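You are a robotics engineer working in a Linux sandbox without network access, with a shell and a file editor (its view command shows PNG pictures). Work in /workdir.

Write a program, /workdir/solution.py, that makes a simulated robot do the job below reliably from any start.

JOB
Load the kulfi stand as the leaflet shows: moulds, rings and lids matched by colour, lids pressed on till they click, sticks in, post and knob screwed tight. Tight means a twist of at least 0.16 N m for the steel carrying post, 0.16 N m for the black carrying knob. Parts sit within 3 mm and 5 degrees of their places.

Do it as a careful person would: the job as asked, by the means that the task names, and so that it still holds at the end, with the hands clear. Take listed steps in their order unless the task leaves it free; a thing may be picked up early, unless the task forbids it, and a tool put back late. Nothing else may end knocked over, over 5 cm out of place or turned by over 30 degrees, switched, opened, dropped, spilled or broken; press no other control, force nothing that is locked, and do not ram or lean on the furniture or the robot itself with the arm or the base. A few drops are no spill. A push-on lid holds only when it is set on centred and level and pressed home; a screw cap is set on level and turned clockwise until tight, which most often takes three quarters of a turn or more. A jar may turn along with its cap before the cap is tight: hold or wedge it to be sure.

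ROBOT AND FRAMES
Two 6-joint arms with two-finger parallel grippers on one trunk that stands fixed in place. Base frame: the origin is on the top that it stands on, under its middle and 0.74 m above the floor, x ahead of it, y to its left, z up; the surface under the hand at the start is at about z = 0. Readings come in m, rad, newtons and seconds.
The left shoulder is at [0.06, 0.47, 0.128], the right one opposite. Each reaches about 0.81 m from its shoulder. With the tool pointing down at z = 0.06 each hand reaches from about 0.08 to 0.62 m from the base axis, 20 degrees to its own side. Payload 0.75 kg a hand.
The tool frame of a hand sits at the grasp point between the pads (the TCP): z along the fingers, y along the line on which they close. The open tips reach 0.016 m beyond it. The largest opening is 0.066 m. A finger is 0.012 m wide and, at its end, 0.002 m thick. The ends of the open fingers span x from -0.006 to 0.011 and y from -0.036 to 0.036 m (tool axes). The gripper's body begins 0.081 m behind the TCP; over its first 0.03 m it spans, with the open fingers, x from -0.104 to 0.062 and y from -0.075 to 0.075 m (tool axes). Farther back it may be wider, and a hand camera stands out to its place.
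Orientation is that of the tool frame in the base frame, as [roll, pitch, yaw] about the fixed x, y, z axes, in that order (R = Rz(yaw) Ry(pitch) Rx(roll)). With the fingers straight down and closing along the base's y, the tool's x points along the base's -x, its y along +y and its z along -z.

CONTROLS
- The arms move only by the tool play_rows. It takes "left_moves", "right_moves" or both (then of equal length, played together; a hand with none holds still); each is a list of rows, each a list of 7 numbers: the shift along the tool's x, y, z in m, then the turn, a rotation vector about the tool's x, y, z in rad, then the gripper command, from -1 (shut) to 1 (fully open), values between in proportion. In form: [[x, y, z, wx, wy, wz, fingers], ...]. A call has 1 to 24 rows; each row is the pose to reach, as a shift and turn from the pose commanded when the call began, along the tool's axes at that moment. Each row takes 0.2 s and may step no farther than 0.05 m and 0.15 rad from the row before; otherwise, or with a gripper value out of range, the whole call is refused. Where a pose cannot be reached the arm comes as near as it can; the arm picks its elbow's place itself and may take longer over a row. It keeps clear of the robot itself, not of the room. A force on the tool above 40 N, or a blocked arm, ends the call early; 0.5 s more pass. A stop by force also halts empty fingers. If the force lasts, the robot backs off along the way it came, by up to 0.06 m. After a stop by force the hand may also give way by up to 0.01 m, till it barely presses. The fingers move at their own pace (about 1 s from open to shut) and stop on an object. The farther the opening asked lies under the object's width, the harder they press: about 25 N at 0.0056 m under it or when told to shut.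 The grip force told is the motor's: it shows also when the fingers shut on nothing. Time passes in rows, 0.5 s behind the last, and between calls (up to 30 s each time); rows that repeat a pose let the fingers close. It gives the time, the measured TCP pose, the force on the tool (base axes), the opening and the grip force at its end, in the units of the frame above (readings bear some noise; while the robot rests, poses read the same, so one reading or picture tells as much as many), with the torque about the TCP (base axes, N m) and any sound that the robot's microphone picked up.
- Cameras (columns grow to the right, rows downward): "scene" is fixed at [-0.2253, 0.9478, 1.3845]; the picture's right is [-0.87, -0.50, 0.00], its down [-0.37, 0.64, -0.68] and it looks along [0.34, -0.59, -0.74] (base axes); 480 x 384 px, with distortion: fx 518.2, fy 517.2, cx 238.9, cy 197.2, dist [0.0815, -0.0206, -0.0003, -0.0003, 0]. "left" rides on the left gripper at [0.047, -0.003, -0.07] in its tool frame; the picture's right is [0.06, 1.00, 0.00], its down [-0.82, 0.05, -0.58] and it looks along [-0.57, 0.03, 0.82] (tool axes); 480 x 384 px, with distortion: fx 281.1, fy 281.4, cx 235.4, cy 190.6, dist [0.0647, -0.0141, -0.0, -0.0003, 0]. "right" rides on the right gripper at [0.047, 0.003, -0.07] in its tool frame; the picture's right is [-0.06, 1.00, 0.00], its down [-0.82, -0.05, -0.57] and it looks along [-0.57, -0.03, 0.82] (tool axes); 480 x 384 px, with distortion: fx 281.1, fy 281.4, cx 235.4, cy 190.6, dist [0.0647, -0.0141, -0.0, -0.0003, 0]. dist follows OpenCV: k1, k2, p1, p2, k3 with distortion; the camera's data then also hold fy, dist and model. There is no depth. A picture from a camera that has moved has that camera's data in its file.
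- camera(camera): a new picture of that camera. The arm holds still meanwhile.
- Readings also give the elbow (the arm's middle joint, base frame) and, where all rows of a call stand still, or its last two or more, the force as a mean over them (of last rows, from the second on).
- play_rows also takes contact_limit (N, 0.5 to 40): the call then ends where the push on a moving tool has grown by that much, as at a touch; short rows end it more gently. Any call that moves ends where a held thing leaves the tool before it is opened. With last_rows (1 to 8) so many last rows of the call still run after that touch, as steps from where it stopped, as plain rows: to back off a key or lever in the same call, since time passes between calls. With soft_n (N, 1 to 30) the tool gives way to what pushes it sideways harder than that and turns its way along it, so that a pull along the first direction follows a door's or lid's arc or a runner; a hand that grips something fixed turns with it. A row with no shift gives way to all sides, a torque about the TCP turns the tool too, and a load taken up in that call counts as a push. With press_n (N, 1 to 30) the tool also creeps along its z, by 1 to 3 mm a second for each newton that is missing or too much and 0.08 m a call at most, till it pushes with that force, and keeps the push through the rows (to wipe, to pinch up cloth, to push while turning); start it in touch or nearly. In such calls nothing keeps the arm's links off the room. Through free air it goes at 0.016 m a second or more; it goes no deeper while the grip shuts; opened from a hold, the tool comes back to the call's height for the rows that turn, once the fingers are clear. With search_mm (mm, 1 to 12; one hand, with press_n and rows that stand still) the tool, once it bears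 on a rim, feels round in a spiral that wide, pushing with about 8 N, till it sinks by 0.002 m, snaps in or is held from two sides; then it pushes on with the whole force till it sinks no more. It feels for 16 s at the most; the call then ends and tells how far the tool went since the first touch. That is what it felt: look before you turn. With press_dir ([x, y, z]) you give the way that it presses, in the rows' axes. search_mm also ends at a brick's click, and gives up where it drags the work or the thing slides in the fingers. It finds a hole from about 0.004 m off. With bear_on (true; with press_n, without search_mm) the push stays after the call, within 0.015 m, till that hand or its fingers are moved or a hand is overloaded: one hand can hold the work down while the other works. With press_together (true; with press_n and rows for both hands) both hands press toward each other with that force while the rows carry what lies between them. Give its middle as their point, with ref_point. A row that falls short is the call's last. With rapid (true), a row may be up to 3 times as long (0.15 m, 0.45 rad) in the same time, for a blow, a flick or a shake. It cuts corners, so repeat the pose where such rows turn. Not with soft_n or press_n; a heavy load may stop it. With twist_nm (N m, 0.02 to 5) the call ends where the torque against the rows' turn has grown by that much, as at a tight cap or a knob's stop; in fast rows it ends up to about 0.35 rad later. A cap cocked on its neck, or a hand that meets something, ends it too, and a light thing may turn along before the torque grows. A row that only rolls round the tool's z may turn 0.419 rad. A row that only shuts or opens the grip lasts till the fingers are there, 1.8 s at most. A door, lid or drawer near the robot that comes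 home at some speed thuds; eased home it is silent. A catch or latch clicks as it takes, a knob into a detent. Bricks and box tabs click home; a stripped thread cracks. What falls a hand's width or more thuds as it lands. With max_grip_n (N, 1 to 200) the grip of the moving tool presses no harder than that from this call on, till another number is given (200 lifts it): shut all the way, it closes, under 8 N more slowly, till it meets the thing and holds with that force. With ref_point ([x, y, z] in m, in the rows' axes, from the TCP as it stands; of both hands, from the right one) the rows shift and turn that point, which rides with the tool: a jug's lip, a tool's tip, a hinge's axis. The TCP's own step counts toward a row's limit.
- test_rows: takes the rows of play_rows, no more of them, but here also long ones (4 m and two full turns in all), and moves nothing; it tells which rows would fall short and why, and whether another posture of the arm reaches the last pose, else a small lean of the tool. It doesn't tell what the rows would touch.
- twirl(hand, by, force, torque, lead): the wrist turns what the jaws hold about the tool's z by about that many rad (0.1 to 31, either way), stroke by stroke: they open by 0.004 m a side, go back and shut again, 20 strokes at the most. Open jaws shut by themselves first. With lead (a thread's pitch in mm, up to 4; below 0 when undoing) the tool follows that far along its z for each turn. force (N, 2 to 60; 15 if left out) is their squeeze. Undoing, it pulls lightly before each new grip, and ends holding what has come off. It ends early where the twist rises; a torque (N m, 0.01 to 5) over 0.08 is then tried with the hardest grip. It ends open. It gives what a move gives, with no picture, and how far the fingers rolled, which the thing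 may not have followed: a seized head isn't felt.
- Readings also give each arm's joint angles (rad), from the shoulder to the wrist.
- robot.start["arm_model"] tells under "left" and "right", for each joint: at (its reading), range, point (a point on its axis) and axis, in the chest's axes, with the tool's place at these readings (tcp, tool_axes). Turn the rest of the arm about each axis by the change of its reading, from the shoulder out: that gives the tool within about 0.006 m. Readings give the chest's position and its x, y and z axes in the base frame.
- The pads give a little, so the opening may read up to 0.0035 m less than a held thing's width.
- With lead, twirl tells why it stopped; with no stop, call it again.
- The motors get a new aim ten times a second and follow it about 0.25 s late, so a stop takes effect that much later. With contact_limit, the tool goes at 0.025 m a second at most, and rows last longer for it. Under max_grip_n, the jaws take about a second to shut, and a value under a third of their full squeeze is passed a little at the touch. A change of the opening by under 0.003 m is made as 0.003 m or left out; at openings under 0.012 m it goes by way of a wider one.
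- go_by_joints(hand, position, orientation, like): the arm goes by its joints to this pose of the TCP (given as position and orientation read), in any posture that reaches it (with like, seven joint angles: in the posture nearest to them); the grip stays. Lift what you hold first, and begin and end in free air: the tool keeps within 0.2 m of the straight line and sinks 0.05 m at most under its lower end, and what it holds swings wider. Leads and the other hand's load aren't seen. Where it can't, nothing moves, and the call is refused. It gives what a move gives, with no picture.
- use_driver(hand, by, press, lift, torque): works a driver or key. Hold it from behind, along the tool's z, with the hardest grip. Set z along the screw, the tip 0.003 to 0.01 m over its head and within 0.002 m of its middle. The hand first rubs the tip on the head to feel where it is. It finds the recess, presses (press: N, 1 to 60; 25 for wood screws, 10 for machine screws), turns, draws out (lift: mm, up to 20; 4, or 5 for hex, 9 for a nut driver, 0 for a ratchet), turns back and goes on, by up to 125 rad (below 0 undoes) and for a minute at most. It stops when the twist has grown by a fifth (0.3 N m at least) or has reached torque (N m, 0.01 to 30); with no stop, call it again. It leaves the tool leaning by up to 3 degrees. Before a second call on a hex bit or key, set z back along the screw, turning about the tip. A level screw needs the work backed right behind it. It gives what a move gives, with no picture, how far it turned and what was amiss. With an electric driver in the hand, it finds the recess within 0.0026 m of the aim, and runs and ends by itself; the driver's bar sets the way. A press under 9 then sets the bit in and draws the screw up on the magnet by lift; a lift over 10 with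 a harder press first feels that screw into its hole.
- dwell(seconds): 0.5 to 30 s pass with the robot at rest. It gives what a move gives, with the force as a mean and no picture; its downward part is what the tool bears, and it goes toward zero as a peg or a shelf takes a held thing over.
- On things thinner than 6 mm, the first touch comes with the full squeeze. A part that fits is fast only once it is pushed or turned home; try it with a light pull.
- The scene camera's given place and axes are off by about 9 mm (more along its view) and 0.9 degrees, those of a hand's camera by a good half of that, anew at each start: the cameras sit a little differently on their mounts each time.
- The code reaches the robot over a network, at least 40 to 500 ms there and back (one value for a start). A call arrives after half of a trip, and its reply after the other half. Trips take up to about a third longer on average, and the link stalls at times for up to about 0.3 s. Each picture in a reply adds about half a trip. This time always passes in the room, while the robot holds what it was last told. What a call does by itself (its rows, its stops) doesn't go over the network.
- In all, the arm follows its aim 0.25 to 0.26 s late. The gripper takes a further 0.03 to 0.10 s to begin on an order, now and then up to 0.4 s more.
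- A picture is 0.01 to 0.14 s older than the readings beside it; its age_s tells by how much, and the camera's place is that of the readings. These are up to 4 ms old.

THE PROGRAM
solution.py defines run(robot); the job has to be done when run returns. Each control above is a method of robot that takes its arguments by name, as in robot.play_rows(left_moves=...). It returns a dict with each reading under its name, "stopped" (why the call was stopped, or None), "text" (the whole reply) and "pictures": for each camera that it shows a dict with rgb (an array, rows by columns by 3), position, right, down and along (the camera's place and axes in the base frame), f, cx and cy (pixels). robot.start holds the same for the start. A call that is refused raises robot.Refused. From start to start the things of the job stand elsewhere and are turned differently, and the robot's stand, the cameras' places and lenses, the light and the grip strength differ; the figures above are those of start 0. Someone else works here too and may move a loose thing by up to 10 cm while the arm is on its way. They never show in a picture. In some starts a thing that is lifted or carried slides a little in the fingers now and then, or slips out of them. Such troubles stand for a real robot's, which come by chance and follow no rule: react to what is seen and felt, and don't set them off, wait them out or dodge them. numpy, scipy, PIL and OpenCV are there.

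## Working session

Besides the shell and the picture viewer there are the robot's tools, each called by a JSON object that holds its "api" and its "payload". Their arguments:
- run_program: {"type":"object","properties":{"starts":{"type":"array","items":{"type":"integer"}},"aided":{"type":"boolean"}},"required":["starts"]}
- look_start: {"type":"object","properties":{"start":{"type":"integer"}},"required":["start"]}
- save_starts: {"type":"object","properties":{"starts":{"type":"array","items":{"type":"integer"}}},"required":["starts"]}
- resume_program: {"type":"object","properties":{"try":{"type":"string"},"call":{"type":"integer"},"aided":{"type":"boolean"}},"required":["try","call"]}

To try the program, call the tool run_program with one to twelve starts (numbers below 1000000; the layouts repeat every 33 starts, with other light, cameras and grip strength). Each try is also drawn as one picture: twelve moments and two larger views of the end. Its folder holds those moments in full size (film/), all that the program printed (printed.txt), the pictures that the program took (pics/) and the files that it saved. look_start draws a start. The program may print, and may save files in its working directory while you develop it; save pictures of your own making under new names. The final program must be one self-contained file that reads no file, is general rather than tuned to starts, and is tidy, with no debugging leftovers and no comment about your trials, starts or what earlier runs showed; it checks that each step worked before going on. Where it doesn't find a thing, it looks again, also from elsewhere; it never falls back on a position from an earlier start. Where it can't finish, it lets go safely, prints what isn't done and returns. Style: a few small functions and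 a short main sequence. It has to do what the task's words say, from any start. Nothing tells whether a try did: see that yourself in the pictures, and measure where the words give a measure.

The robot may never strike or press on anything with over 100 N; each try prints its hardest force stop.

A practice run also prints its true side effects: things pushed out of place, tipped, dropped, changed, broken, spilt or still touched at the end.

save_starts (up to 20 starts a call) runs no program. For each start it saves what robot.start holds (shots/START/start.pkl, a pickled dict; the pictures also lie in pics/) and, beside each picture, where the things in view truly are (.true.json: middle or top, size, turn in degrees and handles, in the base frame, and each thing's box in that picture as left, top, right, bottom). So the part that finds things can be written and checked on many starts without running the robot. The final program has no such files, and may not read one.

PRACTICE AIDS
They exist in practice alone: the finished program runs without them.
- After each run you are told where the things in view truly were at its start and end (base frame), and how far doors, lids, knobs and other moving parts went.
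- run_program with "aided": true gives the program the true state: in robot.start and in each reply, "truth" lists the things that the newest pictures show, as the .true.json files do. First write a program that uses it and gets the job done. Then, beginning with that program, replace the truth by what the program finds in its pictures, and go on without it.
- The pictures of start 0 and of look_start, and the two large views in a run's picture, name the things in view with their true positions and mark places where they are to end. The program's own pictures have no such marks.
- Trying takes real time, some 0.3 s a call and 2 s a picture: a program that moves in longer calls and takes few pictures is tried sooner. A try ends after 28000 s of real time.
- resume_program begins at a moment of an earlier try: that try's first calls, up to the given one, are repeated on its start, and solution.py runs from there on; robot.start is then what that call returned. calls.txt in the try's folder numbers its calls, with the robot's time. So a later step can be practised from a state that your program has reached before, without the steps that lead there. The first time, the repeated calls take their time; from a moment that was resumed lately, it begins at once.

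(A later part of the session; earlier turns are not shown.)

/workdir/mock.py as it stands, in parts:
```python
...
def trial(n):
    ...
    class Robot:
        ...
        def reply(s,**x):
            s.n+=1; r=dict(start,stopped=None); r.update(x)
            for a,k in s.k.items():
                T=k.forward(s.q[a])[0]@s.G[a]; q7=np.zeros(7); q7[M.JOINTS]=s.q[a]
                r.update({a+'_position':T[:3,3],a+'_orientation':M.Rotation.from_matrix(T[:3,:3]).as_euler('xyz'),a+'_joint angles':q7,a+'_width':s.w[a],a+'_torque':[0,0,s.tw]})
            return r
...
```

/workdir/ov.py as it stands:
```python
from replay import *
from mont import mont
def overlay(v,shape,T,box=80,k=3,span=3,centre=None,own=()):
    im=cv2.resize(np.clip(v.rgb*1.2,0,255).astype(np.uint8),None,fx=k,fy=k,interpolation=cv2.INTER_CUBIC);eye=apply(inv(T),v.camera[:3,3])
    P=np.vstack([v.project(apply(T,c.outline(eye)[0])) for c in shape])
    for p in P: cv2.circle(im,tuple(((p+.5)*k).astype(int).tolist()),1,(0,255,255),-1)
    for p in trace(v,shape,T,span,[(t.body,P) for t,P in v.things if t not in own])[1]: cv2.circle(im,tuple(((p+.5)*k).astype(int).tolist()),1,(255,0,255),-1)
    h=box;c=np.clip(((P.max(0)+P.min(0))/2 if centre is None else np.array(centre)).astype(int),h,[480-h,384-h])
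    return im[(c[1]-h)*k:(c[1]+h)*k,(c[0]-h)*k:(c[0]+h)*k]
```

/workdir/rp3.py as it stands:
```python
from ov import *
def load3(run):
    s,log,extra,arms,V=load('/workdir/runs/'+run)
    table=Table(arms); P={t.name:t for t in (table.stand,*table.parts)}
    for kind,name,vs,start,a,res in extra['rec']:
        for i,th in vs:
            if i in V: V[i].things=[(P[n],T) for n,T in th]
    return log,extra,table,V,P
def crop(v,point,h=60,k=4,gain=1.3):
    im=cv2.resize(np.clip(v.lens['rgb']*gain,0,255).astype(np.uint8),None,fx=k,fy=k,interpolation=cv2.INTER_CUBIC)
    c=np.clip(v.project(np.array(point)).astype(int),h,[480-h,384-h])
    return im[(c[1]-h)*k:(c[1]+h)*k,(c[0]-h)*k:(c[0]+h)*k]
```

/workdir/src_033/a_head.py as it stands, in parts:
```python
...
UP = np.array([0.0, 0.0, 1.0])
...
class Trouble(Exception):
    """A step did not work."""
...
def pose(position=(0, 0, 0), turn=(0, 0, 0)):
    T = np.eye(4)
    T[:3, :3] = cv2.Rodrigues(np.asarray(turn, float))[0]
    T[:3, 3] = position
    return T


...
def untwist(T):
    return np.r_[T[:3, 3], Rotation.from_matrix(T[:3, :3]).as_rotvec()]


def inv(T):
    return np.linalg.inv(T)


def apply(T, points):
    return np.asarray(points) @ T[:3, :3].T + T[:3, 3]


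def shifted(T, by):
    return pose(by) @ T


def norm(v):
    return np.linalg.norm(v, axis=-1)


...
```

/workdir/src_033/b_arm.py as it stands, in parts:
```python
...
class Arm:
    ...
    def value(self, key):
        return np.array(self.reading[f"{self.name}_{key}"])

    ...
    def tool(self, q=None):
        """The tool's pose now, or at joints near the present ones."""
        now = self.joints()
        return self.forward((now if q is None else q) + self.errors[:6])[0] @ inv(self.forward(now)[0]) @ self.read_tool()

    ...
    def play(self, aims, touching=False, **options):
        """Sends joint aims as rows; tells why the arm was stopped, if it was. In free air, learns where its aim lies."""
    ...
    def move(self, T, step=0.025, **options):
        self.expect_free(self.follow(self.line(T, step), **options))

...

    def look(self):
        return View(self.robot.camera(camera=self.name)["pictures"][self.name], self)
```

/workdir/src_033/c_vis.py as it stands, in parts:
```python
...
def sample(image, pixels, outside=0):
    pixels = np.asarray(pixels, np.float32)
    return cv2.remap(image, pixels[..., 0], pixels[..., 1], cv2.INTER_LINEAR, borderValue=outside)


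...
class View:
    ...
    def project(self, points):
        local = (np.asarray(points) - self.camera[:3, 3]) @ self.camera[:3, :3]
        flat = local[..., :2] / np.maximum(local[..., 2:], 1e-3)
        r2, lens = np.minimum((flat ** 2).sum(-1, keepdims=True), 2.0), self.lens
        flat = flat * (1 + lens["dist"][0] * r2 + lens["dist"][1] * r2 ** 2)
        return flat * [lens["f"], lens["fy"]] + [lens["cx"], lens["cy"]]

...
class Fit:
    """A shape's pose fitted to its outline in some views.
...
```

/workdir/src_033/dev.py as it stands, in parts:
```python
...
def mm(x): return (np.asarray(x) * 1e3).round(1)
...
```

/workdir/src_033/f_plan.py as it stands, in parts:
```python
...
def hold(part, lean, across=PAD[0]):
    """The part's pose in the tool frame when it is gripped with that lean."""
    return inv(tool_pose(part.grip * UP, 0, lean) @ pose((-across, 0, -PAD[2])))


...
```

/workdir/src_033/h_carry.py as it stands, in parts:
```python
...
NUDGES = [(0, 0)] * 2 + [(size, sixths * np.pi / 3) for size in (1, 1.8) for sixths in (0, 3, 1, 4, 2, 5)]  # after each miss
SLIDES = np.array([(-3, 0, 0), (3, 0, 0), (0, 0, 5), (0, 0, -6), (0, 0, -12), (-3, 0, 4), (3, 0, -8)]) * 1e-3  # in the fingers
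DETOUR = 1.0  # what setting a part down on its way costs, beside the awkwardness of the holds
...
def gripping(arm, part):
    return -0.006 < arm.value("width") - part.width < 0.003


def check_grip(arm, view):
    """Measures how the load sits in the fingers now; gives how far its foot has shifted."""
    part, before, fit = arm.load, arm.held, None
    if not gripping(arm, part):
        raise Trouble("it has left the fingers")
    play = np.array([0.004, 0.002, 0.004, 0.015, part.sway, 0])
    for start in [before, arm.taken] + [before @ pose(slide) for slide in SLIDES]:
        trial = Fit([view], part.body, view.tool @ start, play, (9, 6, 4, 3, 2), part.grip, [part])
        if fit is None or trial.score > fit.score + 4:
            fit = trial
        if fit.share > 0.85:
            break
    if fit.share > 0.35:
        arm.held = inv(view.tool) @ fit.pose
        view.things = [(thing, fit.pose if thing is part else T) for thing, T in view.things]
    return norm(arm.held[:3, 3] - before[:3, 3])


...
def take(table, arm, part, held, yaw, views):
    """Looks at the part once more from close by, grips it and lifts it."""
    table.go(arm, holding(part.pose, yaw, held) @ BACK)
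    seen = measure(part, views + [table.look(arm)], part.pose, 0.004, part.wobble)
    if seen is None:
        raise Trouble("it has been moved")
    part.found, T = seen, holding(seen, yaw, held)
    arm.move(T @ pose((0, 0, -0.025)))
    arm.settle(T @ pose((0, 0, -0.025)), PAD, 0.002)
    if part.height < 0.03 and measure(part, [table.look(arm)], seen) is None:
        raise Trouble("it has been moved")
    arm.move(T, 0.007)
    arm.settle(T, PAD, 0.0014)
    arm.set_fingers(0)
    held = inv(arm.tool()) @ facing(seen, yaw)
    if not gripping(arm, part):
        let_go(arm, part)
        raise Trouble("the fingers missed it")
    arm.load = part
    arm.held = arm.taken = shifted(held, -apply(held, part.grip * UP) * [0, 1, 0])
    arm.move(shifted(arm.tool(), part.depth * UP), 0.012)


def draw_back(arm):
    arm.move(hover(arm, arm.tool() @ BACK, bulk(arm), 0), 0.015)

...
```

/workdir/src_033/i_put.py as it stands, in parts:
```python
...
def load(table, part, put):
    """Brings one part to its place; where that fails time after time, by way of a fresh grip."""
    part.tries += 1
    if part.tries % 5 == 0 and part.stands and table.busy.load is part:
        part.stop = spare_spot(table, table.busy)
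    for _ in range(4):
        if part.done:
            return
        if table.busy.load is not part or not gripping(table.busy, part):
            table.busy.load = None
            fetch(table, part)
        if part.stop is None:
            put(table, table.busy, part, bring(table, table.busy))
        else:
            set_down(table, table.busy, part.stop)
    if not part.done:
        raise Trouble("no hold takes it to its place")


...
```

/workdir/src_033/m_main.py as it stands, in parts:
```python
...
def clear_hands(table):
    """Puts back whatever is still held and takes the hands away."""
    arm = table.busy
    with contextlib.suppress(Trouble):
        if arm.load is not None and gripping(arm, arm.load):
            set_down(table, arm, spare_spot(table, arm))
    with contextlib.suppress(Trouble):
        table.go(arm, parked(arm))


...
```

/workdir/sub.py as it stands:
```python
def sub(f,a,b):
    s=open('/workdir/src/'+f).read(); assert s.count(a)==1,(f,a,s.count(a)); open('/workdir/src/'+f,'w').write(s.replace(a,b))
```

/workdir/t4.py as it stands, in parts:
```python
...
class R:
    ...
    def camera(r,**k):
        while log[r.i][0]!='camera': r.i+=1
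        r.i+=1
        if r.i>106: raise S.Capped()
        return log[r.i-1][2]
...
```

View /workdir/runs/033_start299/film.png

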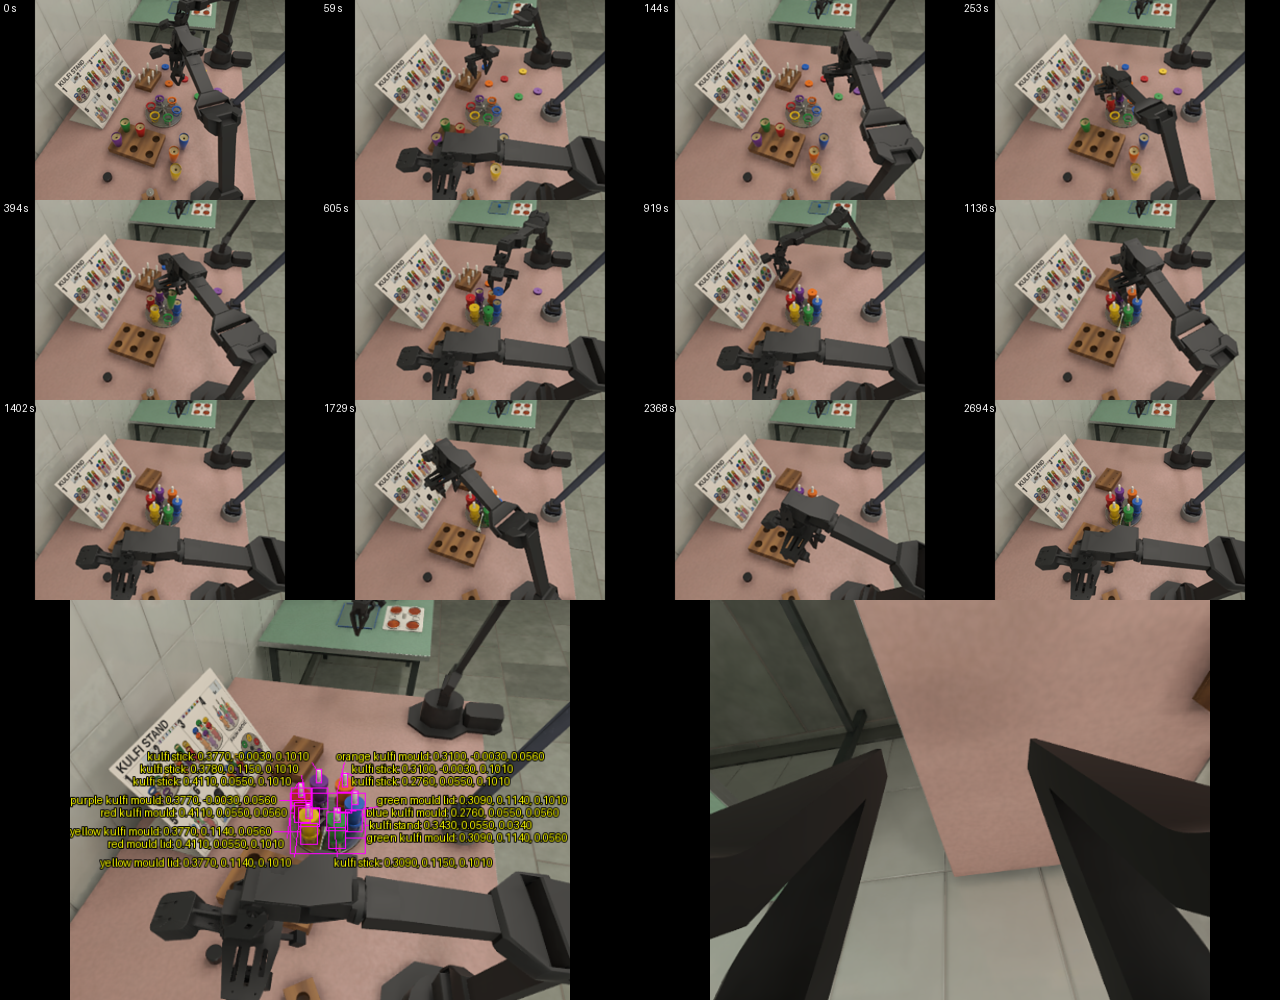

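```bash
cd /workdir && python3 - <<'EOF'
from rp3 import *
log,extra,table,V,P=load3('033_start299')
for i in range(541,550):
    fn,k,r=log[i]
    if 'left_position' in r: print(i+1,fn,len(k.get('left_moves',[])),np.array(r['left_position']),r['clock'],r['left_contact_force'],r['left_width'],r['left_finger_force'],r['stopped'],r.get('heard'))
print(log[546][2]['text'])
p=np.array([.31,.17,.04])
vs=sorted([i for i,v in V.items() if 550<i<700 and sample(v.clear,v.project(p)[None,None])[0,0]>.9 and apply(inv(v.camera),p)[2]>0],key=lambda i:norm(V[i].camera[:3,3]-p))[:4]
ims=[np.clip(V[i].lens['rgb']*1.2,0,255).astype(np.uint8) for i in [542,548]+vs]
cv2.imwrite('v/a.png',np.vstack([np.hstack(ims[:3]),np.hstack(ims[3:])])[...,::-1])
EOF
```

```text
543 play_rows 3 [0.3101 0.4867 0.1326] 957.2 [0.4, -1.1, 2.4] 0.0456 0.0 None None
544 play_rows 5 [0.3103 0.4877 0.108 ] 959.0 [0.5, -0.3, 3.5] 0.0456 0.0 None None
545 play_rows 1 [0.3102 0.4885 0.1067] 960.4 [1.5, -0.5, 4.2] 0.0251 21.6 None None
546 play_rows 4 [0.3083 0.4889 0.131 ] 962.1 [-0.6, 0.6, -3.9] 0.0262 0.4 None None
547 play_rows 23 [0.3404 0.0701 0.2703] 967.7 [7.2, -9.5, 4.7] 0.0068 21.6 None None
549 play_rows 17 [0.3174 0.4928 0.187 ] 972.6 [5.1, -0.2, 1.6] 0.0456 0.1 None None
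clock: 967.7
left_position: [0.3404, 0.0701, 0.2703]
left_orientation: [3.114, 0.119, 2.156]
left_contact_force: [7.2, -9.5, 4.7]
left_torque: [0.08, 0.07, -0.02]
left_width: 0.0068
left_finger_force: 21.6
left_joint angles: [0.97, 0.431, 0.0, 0.826, -0.026, 1.766, -0.023]
left_elbow: [0.161, 0.3219, 0.376]
right_position: [0.3565, -0.5132, 0.2676]
right_orientation: [-3.11, 0.14, 2.986]
right_contact_force: [2.1, 0.6, 0.7]
right_torque: [0.0, 0.0, -0.04]
right_width: 0.0232
right_finger_force: 0.0
right_joint angles: [-0.119, -0.281, 0.0, 1.744, -0.037, 1.541, 0.037]
right_elbow: [0.0341, -0.4667, 0.4331]
left joints allow a turn about the tool's z of: [2.967, -2.967]
chest position: [-0.0, -0.0001, 0.128]
chest axes: [[1.0, 0.0, 0.0], [0.0, 1.0, 0.0], [0.0, 0.0, 1.0]]
```

View /workdir/v/a.png

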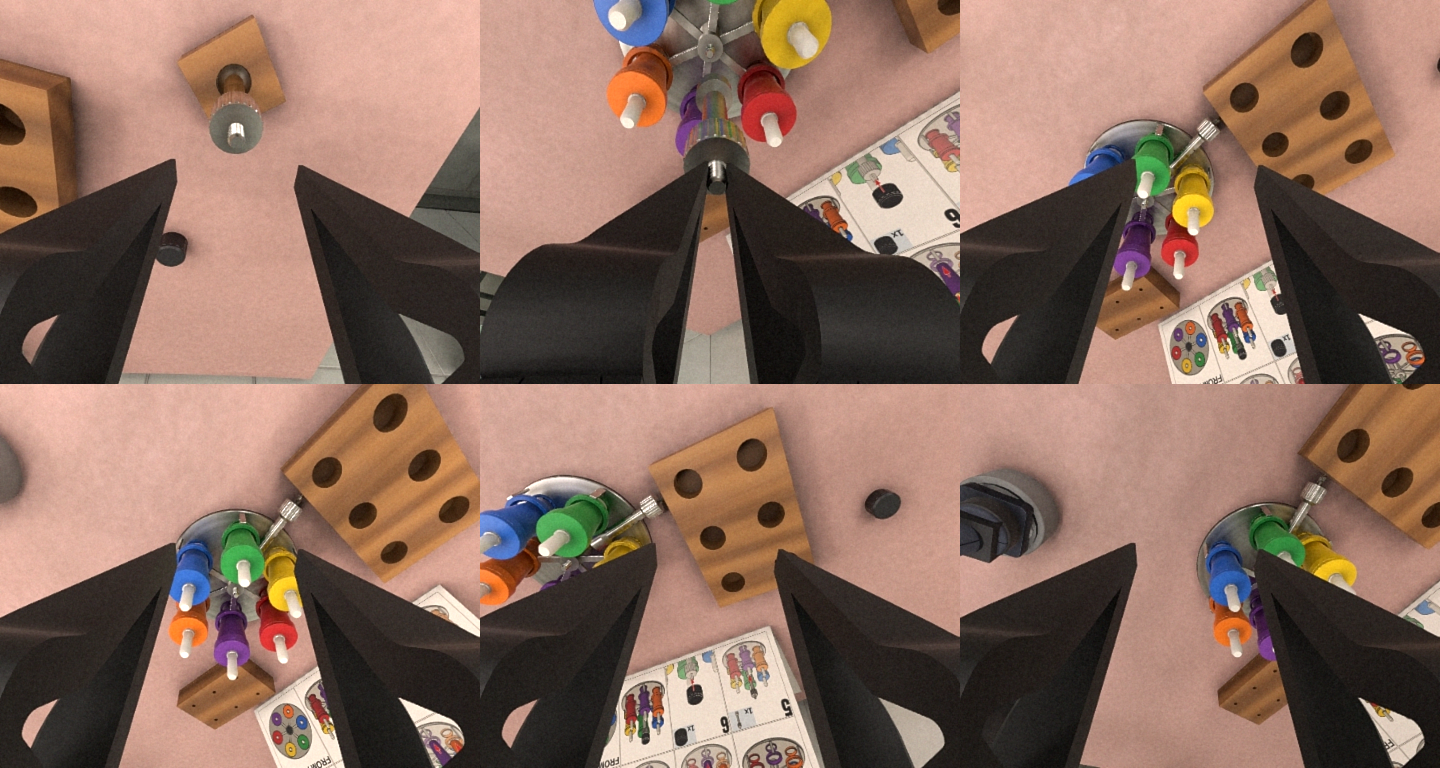

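```bash
cd /workdir && python3 - <<'EOF'
from rp3 import *
log,extra,table,V,P=load3('033_start299')
v=V[548]; part=table.post; taken=hold(part,0)
ims=[]
for d in (0,.006,.012,.016,.019,.022,.025,.028,.031):
    f=Fit([v],part.body,v.tool@taken@pose(-d*UP),np.array([0.004,0.002,0.004,0.015,part.sway,0]),(9,6,4,3,2),part.grip,[part])
    print(d,f.count,round(f.share,2),f.score,mm(untwist(pose(-part.grip*UP)@inv(taken)@inv(v.tool)@f.pose@pose(part.grip*UP))))
    if d in (.019,.025,.031): ims.append(overlay(v,part.body,f.pose,box=80))
cv2.imwrite('v/a.png',np.hstack(ims)[...,::-1])
EOF
python3 - <<'EOF'
import pickle,glob,numpy as np
for d in sorted(glob.glob('/workdir/runs/03[123]*/log.pkl')):
    s,log,extra=pickle.load(open(d,'rb')); out=[]
    for i,(fn,k,r) in enumerate(log):
        if fn=='play_rows':
            a=[x for x in k if 'moves' in x][0][:-6]
            if k[a+'_moves'][-1][6]==-1 and r[a+'_finger_force']<12: out.append((i+1,len(k[a+'_moves']),round(r[a+'_position'][2],3),r[a+'_width'],r[a+'_finger_force']))
    if out: print(d[14:26],out)
EOF
```

```text
0 21 0.41 6.0 [ -1.2   0.8  -0.9   5.2 -25.2   0. ]
0.006 31 0.61 21.0 [-1.7  0.4 -2.5  4.8 52.4 -0. ]
0.012 58 0.84 52.5 [ -0.5   0.1 -20.1  -8.2   4.2   0. ]
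0.016 58 0.84 52.5 [  0.    0.1 -21.4  -8.5   6.3   0. ]
0.019 59 0.86 54.0 [  0.2   0.2 -22.   -8.9   7.1   0. ]
0.022 56 0.81 49.5 [  0.5   0.2 -22.7  -9.1   8.    0. ]
0.025 55 0.8 48.0 [  0.7   0.2 -23.3  -9.    9.2   0. ]
0.028 55 0.79 47.5 [  1.    0.2 -23.9  -9.2  10.3   0. ]
0.031 55 0.79 47.5 [  1.2   0.2 -24.7  -9.6  11.5   0. ]
033_start299 [(546, 4, 0.131, 0.0262, 0.4)]
033_start310 [(537, 4, 0.125, 0.012, 0.7)]
```

View /workdir/v/a.png

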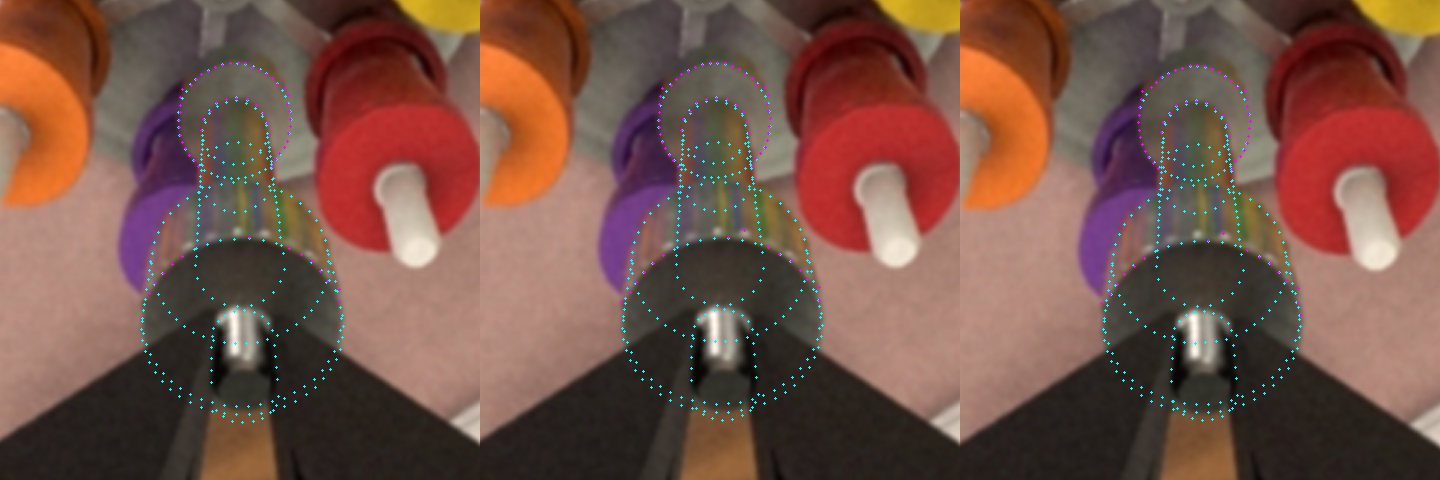

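```bash
cd /workdir && python3 - <<'EOF'
from sub import sub
sub('b_arm.py','''    def look(self):''','''    def laden(self):
        """Whether the fingers still have their load, be it only by its top."""
        return self.load is not None and self.value("width") > 0.003

    def look(self):''')
sub('h_carry.py','''    if not gripping(arm, part):
        raise Trouble("it has left the fingers")''','''    if not arm.laden():
        raise Trouble("it has left the fingers")''')
sub('h_carry.py','''SLIDES = np.array([(-3, 0, 0), (3, 0, 0), (0, 0, 5), (0, 0, -6), (0, 0, -12), (-3, 0, 4), (3, 0, -8)]) * 1e-3  # in the fingers''',
'''SLIDES = np.array([(-3, 0, 0), (3, 0, 0), (0, 0, 5), (0, 0, -6), (0, 0, -12), (-3, 0, 4), (3, 0, -8), (0, 0, -20)]) * 1e-3''')
sub('h_carry.py','''    arm.move(shifted(arm.tool(), part.depth * UP), 0.012)
''','''    arm.move(shifted(arm.tool(), part.depth * UP), 0.012)
    if arm.value("finger_force") < 10 or not gripping(arm, part):
        arm.play([arm.aim] * 5, touching=True)
        check_grip(arm, table.look(arm))
''')
sub('i_put.py','''        if table.busy.load is not part or not gripping(table.busy, part):
''','''        if not table.busy.laden():
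''')
sub('i_put.py','''part.stands and table.busy.load is part:''','''part.stands and table.busy.laden():''')
sub('m_main.py','''arm.load is not None and gripping(arm, arm.load):''','''arm.laden():''')
s=open('mock.py').read(); s=s.replace("a+'_torque':[0,0,s.tw]","a+'_torque':[0,0,s.tw],a+'_finger_force':25"); open('mock.py','w').write(s)
EOF
sed -n '/CHECKPOINT knob_on/,$p' runs/033_start313/notes.txt | grep -v "stand True\|settle\| grip " | cut -c1-130 | sed -e 's/  */ /g' | tail -62;  awk '$1>=530 && $1<=545' runs/033_start310/notes.txt | cut -c1-130 | sed -e 's/  */ /g'
```

```text
 891 ! play_rows stopped in row 19 (right hand): the torque grew by the amount asked; the commanded pose is now the measured one
 893 stroke True 4.798
 903 stroke False 6.4013
 912 stroke False 8.008
 918 ! play_rows stopped in row 4 (right hand): the torque grew by the amount asked; the commanded pose is now the measured one 
 920 stroke True 8.2623
 931 stroke False 9.867
 940 ! play_rows stopped in row 3 (right hand): the torque grew by the amount asked; the commanded pose is now the measured one 
 942 stroke True 9.9578
 946 twist 0.0567
 954 twist 0.138
 957 twist 0.1502
 960 twist 0.1588
 963 twist 0.1439
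 966 twist 0.1435
 969 twist 0.1786
 972 twist 0.1613
 975 twist 0.1685
 978 twist 0.1818
 981 twist 0.1686
 984 twist 0.1598
 987 twist 0.1855
 989 tighten 0.1288
1001 stroke False 11.5607
1011 stroke False 13.1672
1020 stroke False 14.7779
1029 stroke False 16.3891
1041 stroke False 17.9921
1049 stroke False 19.6024
1064 stroke False 21.2042
1075 stroke False 22.8103
1085 stroke False 24.4136
1093 stroke False 26.0165
1101 stroke False 27.6208
1109 stroke False 29.2218
1123 stroke False 30.8241
1135 stroke False 32.4266
1144 ! play_rows stopped in row 3 (right hand): the torque grew by the amount asked; the commanded pose is now the measured one 
1146 stroke True 32.4856
1150 twist 0.0863
1158 twist 0.1123
1161 twist 0.1627
1164 twist 0.1739
1167 twist 0.1578
1170 twist 0.1879
1173 twist 0.2078
1176 twist 0.1919
1179 twist 0.1921
1182 twist 0.1786
1185 twist 0.1863
1188 twist 0.1924
1191 twist 0.2082
1193 tighten 0.1219
1201 stroke False 34.0923
1210 stroke False 35.6962
1219 ! play_rows stopped in row 11 (right hand): the torque grew by the amount asked; the commanded pose is now the measured one
1221 stroke True 36.5623
1225 twist 0.0791
1234 twist 0.2981
1237 twist 0.316
1239 tighten 0.2369
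1243 END real 2449 cpu 157 MB 217
 530 measure red mould's stick 58 0.97 [ 2.9 0.8 -1.4 31.5 20. -0. ] [ 0.5335 -0.171 0.0051]
 532 measure red mould's stick 93 0.7 [-0. 0.1 -0. 10.3 4.1 -0. ] [ 0.5331 -0.1701 0.0051]
 535 settle take [0.9 0. 0.8]
 536 grip 0.0112 33.1
 539 in hand red mould's stick 1 74 0.87 [-1.6 -0. 1.9 3.1 1.7 0. ] w 0.0112
 539 measure red lid 39 0.97 [ 0.1 -0.3 -1.2 0. 0. 0. ] [0.3202 0.0773 0.0938]
 542 in hand red mould's stick 1 70 0.93 [ 1.3 -0. -1.4 -0.8 7.1 0. ] w 0.0112
 542 measure red lid 64 0.98 [ 0.2 -0.4 -1.1 0. 0. 0. ] [0.3201 0.0773 0.0939]
 542 settle bring [-0.1 0. 0. ] 6.7
 543 sink [-0.2 -0.7 -0.4] z 97.6 [-1.5 -5.2 -0.8]
 544 settle insert_stick [ 0.6 -0.6 1.9]
 544 release [ 0.6 -0.5 5.9] vs nominal [ 0.6 -0.5 5.9]
```

```bash
cd /workdir; ls; wc -l src/*.py; cat build.sh; cat src/a_head.py src/b_arm.py
```

```text
build.sh
cal.py
chain.py
col.py
det.py
drift.py
e2.py
errfit.py
errmod.py
ex
fing.py
fr.py
fr2.py
fr3.py
geo.py
kp.py
lay.py
lib.py
mock.py
mock2.py
mont.py
n.sh
ov.py
pics
replay.py
rp.py
rp3.py
runs
sf.py
shots
show.py
shp.py
solution.py
src
src_021
src_025
src_026
src_027
src_031
src_032
src_033
standfit.py
start0
sub.py
t1.py
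t10.py
t11.py
t12.py
t13.py
t2.py
t3.py
t4.py
t5.py
t6.py
t7.py
t8.py
t9.py
tab.py
v
   81 src/a_head.py
  250 src/b_arm.py
  210 src/c_vis.py
  173 src/d_stand.py
  110 src/dev.py
  152 src/e_parts.py
  115 src/f_plan.py
  123 src/g_work.py
  206 src/h_carry.py
  221 src/i_put.py
   47 src/m_main.py
 1688 total
#!/bin/bash
# usage: build.sh [dev main]; without one: the final program
cd /workdir
cat src/[a-c]_*.py src/[d-w]_*.py src/dev.py > lib.py
if [ -n "$1" ]; then cat lib.py $1 > solution.py; else cat src/[a-w]_*.py > solution.py; fi
python3 -c "import solution"; python3 -m pyflakes solution.py 2>/dev/null | head
"""Load the kulfi stand: moulds, lids, sticks, post and knob.

Both arms first calibrate their joints and hand cameras on the stand's six rings. Every part is then found by
fitting its outline in the hand pictures, measured again in the fingers, put in its place and checked there.
"""
import collections
import contextlib
import copy
import itertools

import cv2
import numpy as np
from scipy.optimize import least_squares
from scipy.spatial.distance import cdist
from scipy.spatial.transform import Rotation

UP = np.array([0.0, 0.0, 1.0])
COLOURS = ("red", "yellow", "green", "blue", "orange", "purple")  # anticlockwise round the stand


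class Trouble(Exception):
    """A step did not work."""


class OutOfReach(Trouble):
    """An arm cannot get where a step needs it."""


class Missed(Trouble):
    """A part landed beside the hole or stud that it was meant for."""


# ---------------------------------------------------------------- poses (4 x 4 matrices)

def pose(position=(0, 0, 0), turn=(0, 0, 0)):
    T = np.eye(4)
    T[:3, :3] = cv2.Rodrigues(np.asarray(turn, float))[0]
    T[:3, 3] = position
    return T


def twist(x):
    return pose(x[:3], x[3:6])


def untwist(T):
    return np.r_[T[:3, 3], Rotation.from_matrix(T[:3, :3]).as_rotvec()]


def inv(T):
    return np.linalg.inv(T)


def apply(T, points):
    return np.asarray(points) @ T[:3, :3].T + T[:3, 3]


def shifted(T, by):
    return pose(by) @ T


def norm(v):
    return np.linalg.norm(v, axis=-1)


def unit(v):
    return v / np.maximum(norm(v), 1e-12)[..., None]


def heading(angle):
    return np.stack([np.cos(angle), np.sin(angle), np.zeros_like(angle)], axis=-1)


def wrap(angle):
    return (angle + np.pi) % (2 * np.pi) - np.pi


def tool_pose(position, yaw, lean=0.0, roll=0.0):
    """Fingers down, the camera looking toward yaw, the fingers leaning that way by lean."""
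    return pose(position, (0, 0, yaw)) @ pose(turn=(0, -lean, 0)) @ pose(turn=(roll, 0, 0)) @ np.diag([-1.0, 1, -1, 1])


# ---------------------------------------------------------------- the arms

JOINTS = [0, 1, 3, 4, 5, 6]
FRICTION = np.array([[4.7, 0, 5, 4, 3, 7], [0, 26, 12, 0, 18, 0]]) * 1e-3  # rad a joint trails its aim; more per m of lever
SAG = np.array([0, 36, 25, 30, 20, 0]) * 1e-3  # rad it hangs below its aim, per m of lever
JERK = np.array([0, 0, 0.4, 0, 0.6, 0])  # the share of its friction that a joint makes up by itself in a small step
STIFFNESS = np.array([63.0, 200.0, 230.0, 15.0, 82.0, 8.0])  # N m per rad
WIDEST = 0.066
REACH = 0.597  # shoulder to wrist, with the elbow still a little bent
MAST = np.array([-0.045, 0, 0.06, 0.5])  # x, y, radius, top
HAND_CORNERS = list(itertools.product((-0.104, -0.02, 0.07), (-0.075, 0, 0.075), (-0.081, -0.14))) + [(0, -0.036, 0.016), (0, 0.036, 0.016)]


def paces(rows):
    """Shares of a way that takes about that many rows, starting and ending gently."""
    steps = np.ones(1) if rows < 0.4 else np.r_[0.5, np.ones(int(rows)), 0.5]
    return np.cumsum(steps) / steps.sum()


class Arm:
    """One arm. Poses are true ones: the readings corrected by the calibration."""

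    def __init__(self, robot, name):
        self.robot, self.name, self.reading = robot, name, robot.start
        model = robot.start["arm_model"][name]
        chest = np.array(robot.start["chest position"])
        self.rest = np.array(model["at"])[JOINTS]
        self.limits = np.array(model["range"])[JOINTS]
        self.points = np.array(model["point"])[JOINTS] + chest
        self.axes = unit(np.array(model["axis"])[JOINTS])
        self.rest_tool = pose(model["tcp"] + chest, Rotation.from_matrix(np.transpose(model["tool_axes"])).as_rotvec())
        self.shoulder = self.points[1]
        self.hand_length = norm(self.rest_tool[:3, 3] - self.points[4])
        self.side = np.sign(self.shoulder[1])
        self.clockwise = np.r_[np.zeros(5), np.sign(self.axes[5] @ self.rest_tool[:3, 2])]  # the joints that roll the tool so
        self.mount = inv(self.read_tool()) @ camera_pose(robot.start["pictures"][name])
        self.errors = np.zeros(12)  # six joint offsets, then the camera's shift and turn on its mount
        self.aim = self.joints() - self.slack(self.joints())[0]
        self.opening = WIDEST
        self.balance = None
        self.load = None  # the part in the fingers
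        self.held, self.taken = None, None  # its pose in the tool frame: now, and when it was gripped
        self.sounds = ""

    def forward(self, q):
        """The tool's pose and the Jacobian."""
        T, points, axes = np.eye(4), [], []
        for point, axis, angle in zip(self.points, self.axes, q - self.rest):
            points.append(apply(T, point))
            axes.append(T[:3, :3] @ axis)
            step = pose(turn=axis * angle)
            step[:3, 3] = point - step[:3, :3] @ point
            T = T @ step
        T = T @ self.rest_tool
        return T, np.vstack([np.cross(axes, T[:3, 3] - np.array(points)).T, np.transpose(axes)])

    def stretch(self, T):
        return norm(T[:3, 3] - self.hand_length * T[:3, 2] - self.shoulder)

    def roomy(self, T):
        """Whether hand and wrist keep their distance from the arm's own foot and from the camera mast."""
        if norm(apply(T, HAND_CORNERS)[:, :2] - MAST[:2]).min() < MAST[2] + 0.025:
            return False
        wrist = T[:3, 3] - self.hand_length * T[:3, 2] - self.shoulder
        askew = norm(untwist(inv(tool_pose(T[:3, 3], self.bearing(T[:3, 3]), -0.2)) @ T)[3:])
        needed = 0.125 + min(0.25 * max(0.0, askew - 0.15), 0.098 if T[2, 3] < 0.08 else 0.048)
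        return norm(wrist[:2]) > 0.09 and norm(wrist) > 0.17 and norm(T[:2, 3] - self.shoulder[:2]) > needed

    def slack(self, q):
        """How far each joint sags from its aim in that posture, and how far it sticks either way."""
        lever = self.forward(q)[1][2]
        return -SAG * lever, FRICTION[0] + FRICTION[1] * np.abs(lever)

    def bearing(self, position):
        return np.arctan2(position[1] - self.shoulder[1], position[0] - self.shoulder[0])

    def solve(self, T, near=None):
        """The joint readings at which the tool is truly at T, or None. A straight wrist gives a little in angle."""
        if self.stretch(T) > REACH + 0.006:
            return None
        waist = self.bearing(T[:3, 3] - self.hand_length * T[:3, 2])
        q = np.array([self.axes[0, 2] * waist, 0.1, 1.2, 0, 0.8, 0] if near is None else near)
        weight, calm = np.array([1, 1, 1, 0.1, 0.1, 0.1]), np.array([0, 0, 0, 1e-5, 0, 0])
        for _ in range(60):
            now, J = self.forward(q + self.errors[:6])
            miss, J = np.r_[T[:3, 3] - now[:3, 3], untwist(T @ inv(now))[3:]], J * weight[:, None]
            step = np.linalg.solve(J.T @ J + np.diag(calm + 1e-5), J.T @ (miss * weight) - calm * q)
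            q = q + step / max(1.0, np.abs(step).max() / 0.3)
            if np.abs(step).max() < 1e-4:
                break
        inside = (q > self.limits[:, 0] + 0.04).all() and (q < self.limits[:, 1] - 0.04).all()
        return q if inside and norm(miss[:3]) < 3e-4 and norm(miss[3:]) < 0.06 else None

    def value(self, key):
        return np.array(self.reading[f"{self.name}_{key}"])

    def joints(self):
        return self.value("joint angles")[JOINTS]

    def read_tool(self):
        return pose(self.value("position"), Rotation.from_euler("xyz", self.value("orientation")).as_rotvec())

    def tool(self, q=None):
        """The tool's pose now, or at joints near the present ones."""
        now = self.joints()
        return self.forward((now if q is None else q) + self.errors[:6])[0] @ inv(self.forward(now)[0]) @ self.read_tool()

    def rows_for(self, a, b):
        step = untwist(inv(self.forward(a)[0]) @ self.forward(b)[0])
        return 1 + int(max(norm(step[:3]) / 0.046, norm(step[3:]) / 0.142))

    def play(self, aims, touching=False, **options):
        """Sends joint aims as rows; tells why the arm was stopped, if it was. In free air, learns where its aim lies."""
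        aims = [q for a, b in zip([self.aim, *aims], aims) for q in np.linspace(a, b, self.rows_for(a, b) + 1)[1:]]
        for first in range(0, len(aims), 24):
            back, batch, expected = inv(self.forward(self.aim)[0]), aims[first:first + 24], self.joints()
            rows = [[*untwist(back @ self.forward(q)[0]).tolist(), 2 * self.opening / WIDEST - 1] for q in batch]
            try:
                self.reading = self.robot.play_rows(**{self.name + "_moves": rows}, **options)
            except self.robot.Refused as refusal:
                raise Trouble(str(refusal)) from refusal
            self.sounds += self.reading.get("heard", "")
            if self.reading["stopped"]:
                self.aim = self.joints()
                return self.reading["stopped"]
            for aim in batch:
                sag, stick = self.slack(aim)
                expected = np.clip(expected, aim + sag - stick, aim + sag + stick)
            self.aim = batch[-1] + (0 if touching else 0.6 * (self.joints() - expected))
        return None

    def line(self, B, step, start=None):
        """Joint readings, a row apart, on the straight way to B; None if out of reach."""
        q = self.joints() if start is None else start
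        A, path = self.forward(q + self.errors[:6])[0], []
        way = untwist(inv(A) @ B)
        for share in paces(max(norm(way[:3]) / step, norm(way[3:]) / 0.09)):
            q = self.solve(A @ twist(share * way), q)
            if q is None:
                return None
            path.append(q)
        return path

    def swing(self, goal, start=None):
        """Joint readings, a row apart, on the straight way in joint space."""
        start = self.joints() if start is None else start
        fine = [self.forward(q)[0] for q in np.linspace(start, goal, 9)]
        moves = np.array([untwist(inv(a) @ b) for a, b in zip(fine, fine[1:])])
        rows = max(8 * norm(moves[:, :3]).max() / 0.036, 8 * norm(moves[:, 3:]).max() / 0.11, np.abs(goal - start).max() / 0.15)
        return [start + share * (goal - start) for share in paces(rows)]

    def follow(self, path, **options):
        """Goes along a path, each joint's aim leading it by its friction."""
        if path is None:
            raise OutOfReach(f"the {self.name} arm cannot reach")
        aims, last = [], self.joints()
        lead = self.aim - last + self.slack(last)[0]
        for q in path:
            going, (sag, stick) = np.abs(q - last) > 0.0015, self.slack(q)
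            lead = np.where(going, np.sign(q - last) * stick, lead)
            aims.append(q + lead - sag)
            last = np.where(going, q, last)
        return self.play(aims, **options)

    def expect_free(self, stopped):
        if stopped:
            raise Trouble(f"the {self.name} hand met something or lost its load")

    def move(self, T, step=0.025, **options):
        self.expect_free(self.follow(self.line(T, step), **options))

    def go(self, T):
        goal = self.solve(T)
        return self.follow(None if goal is None else self.swing(goal))

    def sunk(self, T, point):
        """The joints as they are, but the shoulder turned till that point of the tool is as high as T puts it."""
        q = self.joints()
        for _ in range(3):
            now = apply(self.tool(q), point)
            q[1] += (apply(T, point)[2] - now[2]) / (apply(self.tool(q + [0, 1e-3, 0, 0, 0, 0]), point) - now)[2] * 1e-3
        return q

    def settle(self, T, point, within, ahead=False):
        """Corrects until that point of the tool lies where T puts it; or, ahead, will do so once the shoulder sinks."""
        for attempt in range(10):
            q = self.sunk(T, point) if ahead else self.joints()
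            miss = apply(T, point) - apply(self.tool(q), point)
            if norm(miss * [1, 1, 0.6]) < within * (1 + 0.15 * attempt):
                break
            change = self.correction(q, T, point, ahead)
            sag, stick = self.slack(self.joints())
            aim = self.joints() + change + np.sign(change) * stick * (1 - JERK) - sag
            self.expect_free(self.play([np.where(change != 0, aim, self.aim)]))

    def correction(self, q, T, point, ahead):
        """A small step from q toward T that moves as few joints as it can."""
        now, J = self.tool(q), self.forward(q + self.errors[:6])[1]
        J[:3] += np.cross(J[3:].T, apply(now, point) - now[:3, 3]).T
        weight = np.array([1, 1, 0 if ahead else 0.6, 0.04, 0.04, 0.02])
        miss = np.r_[apply(T, point) - apply(now, point), untwist(T @ inv(now))[3:]] * weight
        J, best = J * weight[:, None], (np.inf, None)
        for used in itertools.product((False, True), repeat=6):
            part = J * used
            change = np.linalg.solve(part.T @ part + 2e-4 * np.eye(6), part.T @ miss)
            cost = norm(miss - J @ change) ** 2 + 0.002 ** 2 * (part ** 2).sum()
            if any(used) and not (ahead and used[1]) and cost < best[0]:
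                best = cost, change
        return best[1]

    def over(self, T, gap):
        """The pose from which the shoulder alone sinks the tool by gap to T."""
        q = self.solve(T, self.joints())
        if q is None:
            raise OutOfReach(f"the {self.name} arm cannot reach")
        q[1] += gap / self.forward(q)[1][2, 1]
        return self.forward(q + self.errors[:6])[0]

    def sink(self, T, point, step=0.003, **options):
        """Lowers that point to the height T gives it by the shoulder alone, which moves it straight down."""
        start, goal = self.joints(), self.sunk(T, point)
        rows = norm(self.tool(goal)[:3, 3] - self.tool()[:3, 3]) / step
        return self.follow([start + share * (goal - start) for share in paces(rows)], touching=True, **options)

    def press(self, force):
        """Changes the downward push at the pads by that much, bending the aim as the load will bend the joints."""
        bend = self.forward(self.joints() + self.errors[:6])[1][2] * -force / STIFFNESS
        return self.play([self.aim + bend] * 2, touching=True)

    def ease(self):
        """Takes away whatever push the arm still exerts."""
        return self.play(np.linspace(self.aim, self.joints() - self.slack(self.joints())[0], 4)[1:], touching=True)

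    def twist_felt(self):
        """The torque against a clockwise turn of the tool, joint friction included."""
        torques = [self.robot.dwell(seconds=0.5)[self.name + "_torque"] for _ in range(2)] + [self.value("torque")]
        return -float(np.mean(torques, axis=0) @ self.read_tool()[:3, 2])

    def set_fingers(self, opening):
        self.opening = float(np.clip(opening, 0, WIDEST))
        self.play([self.aim], touching=True)

    def laden(self):
        """Whether the fingers still have their load, be it only by its top."""
        return self.load is not None and self.value("width") > 0.003

    def look(self):
        return View(self.robot.camera(camera=self.name)["pictures"][self.name], self)
```

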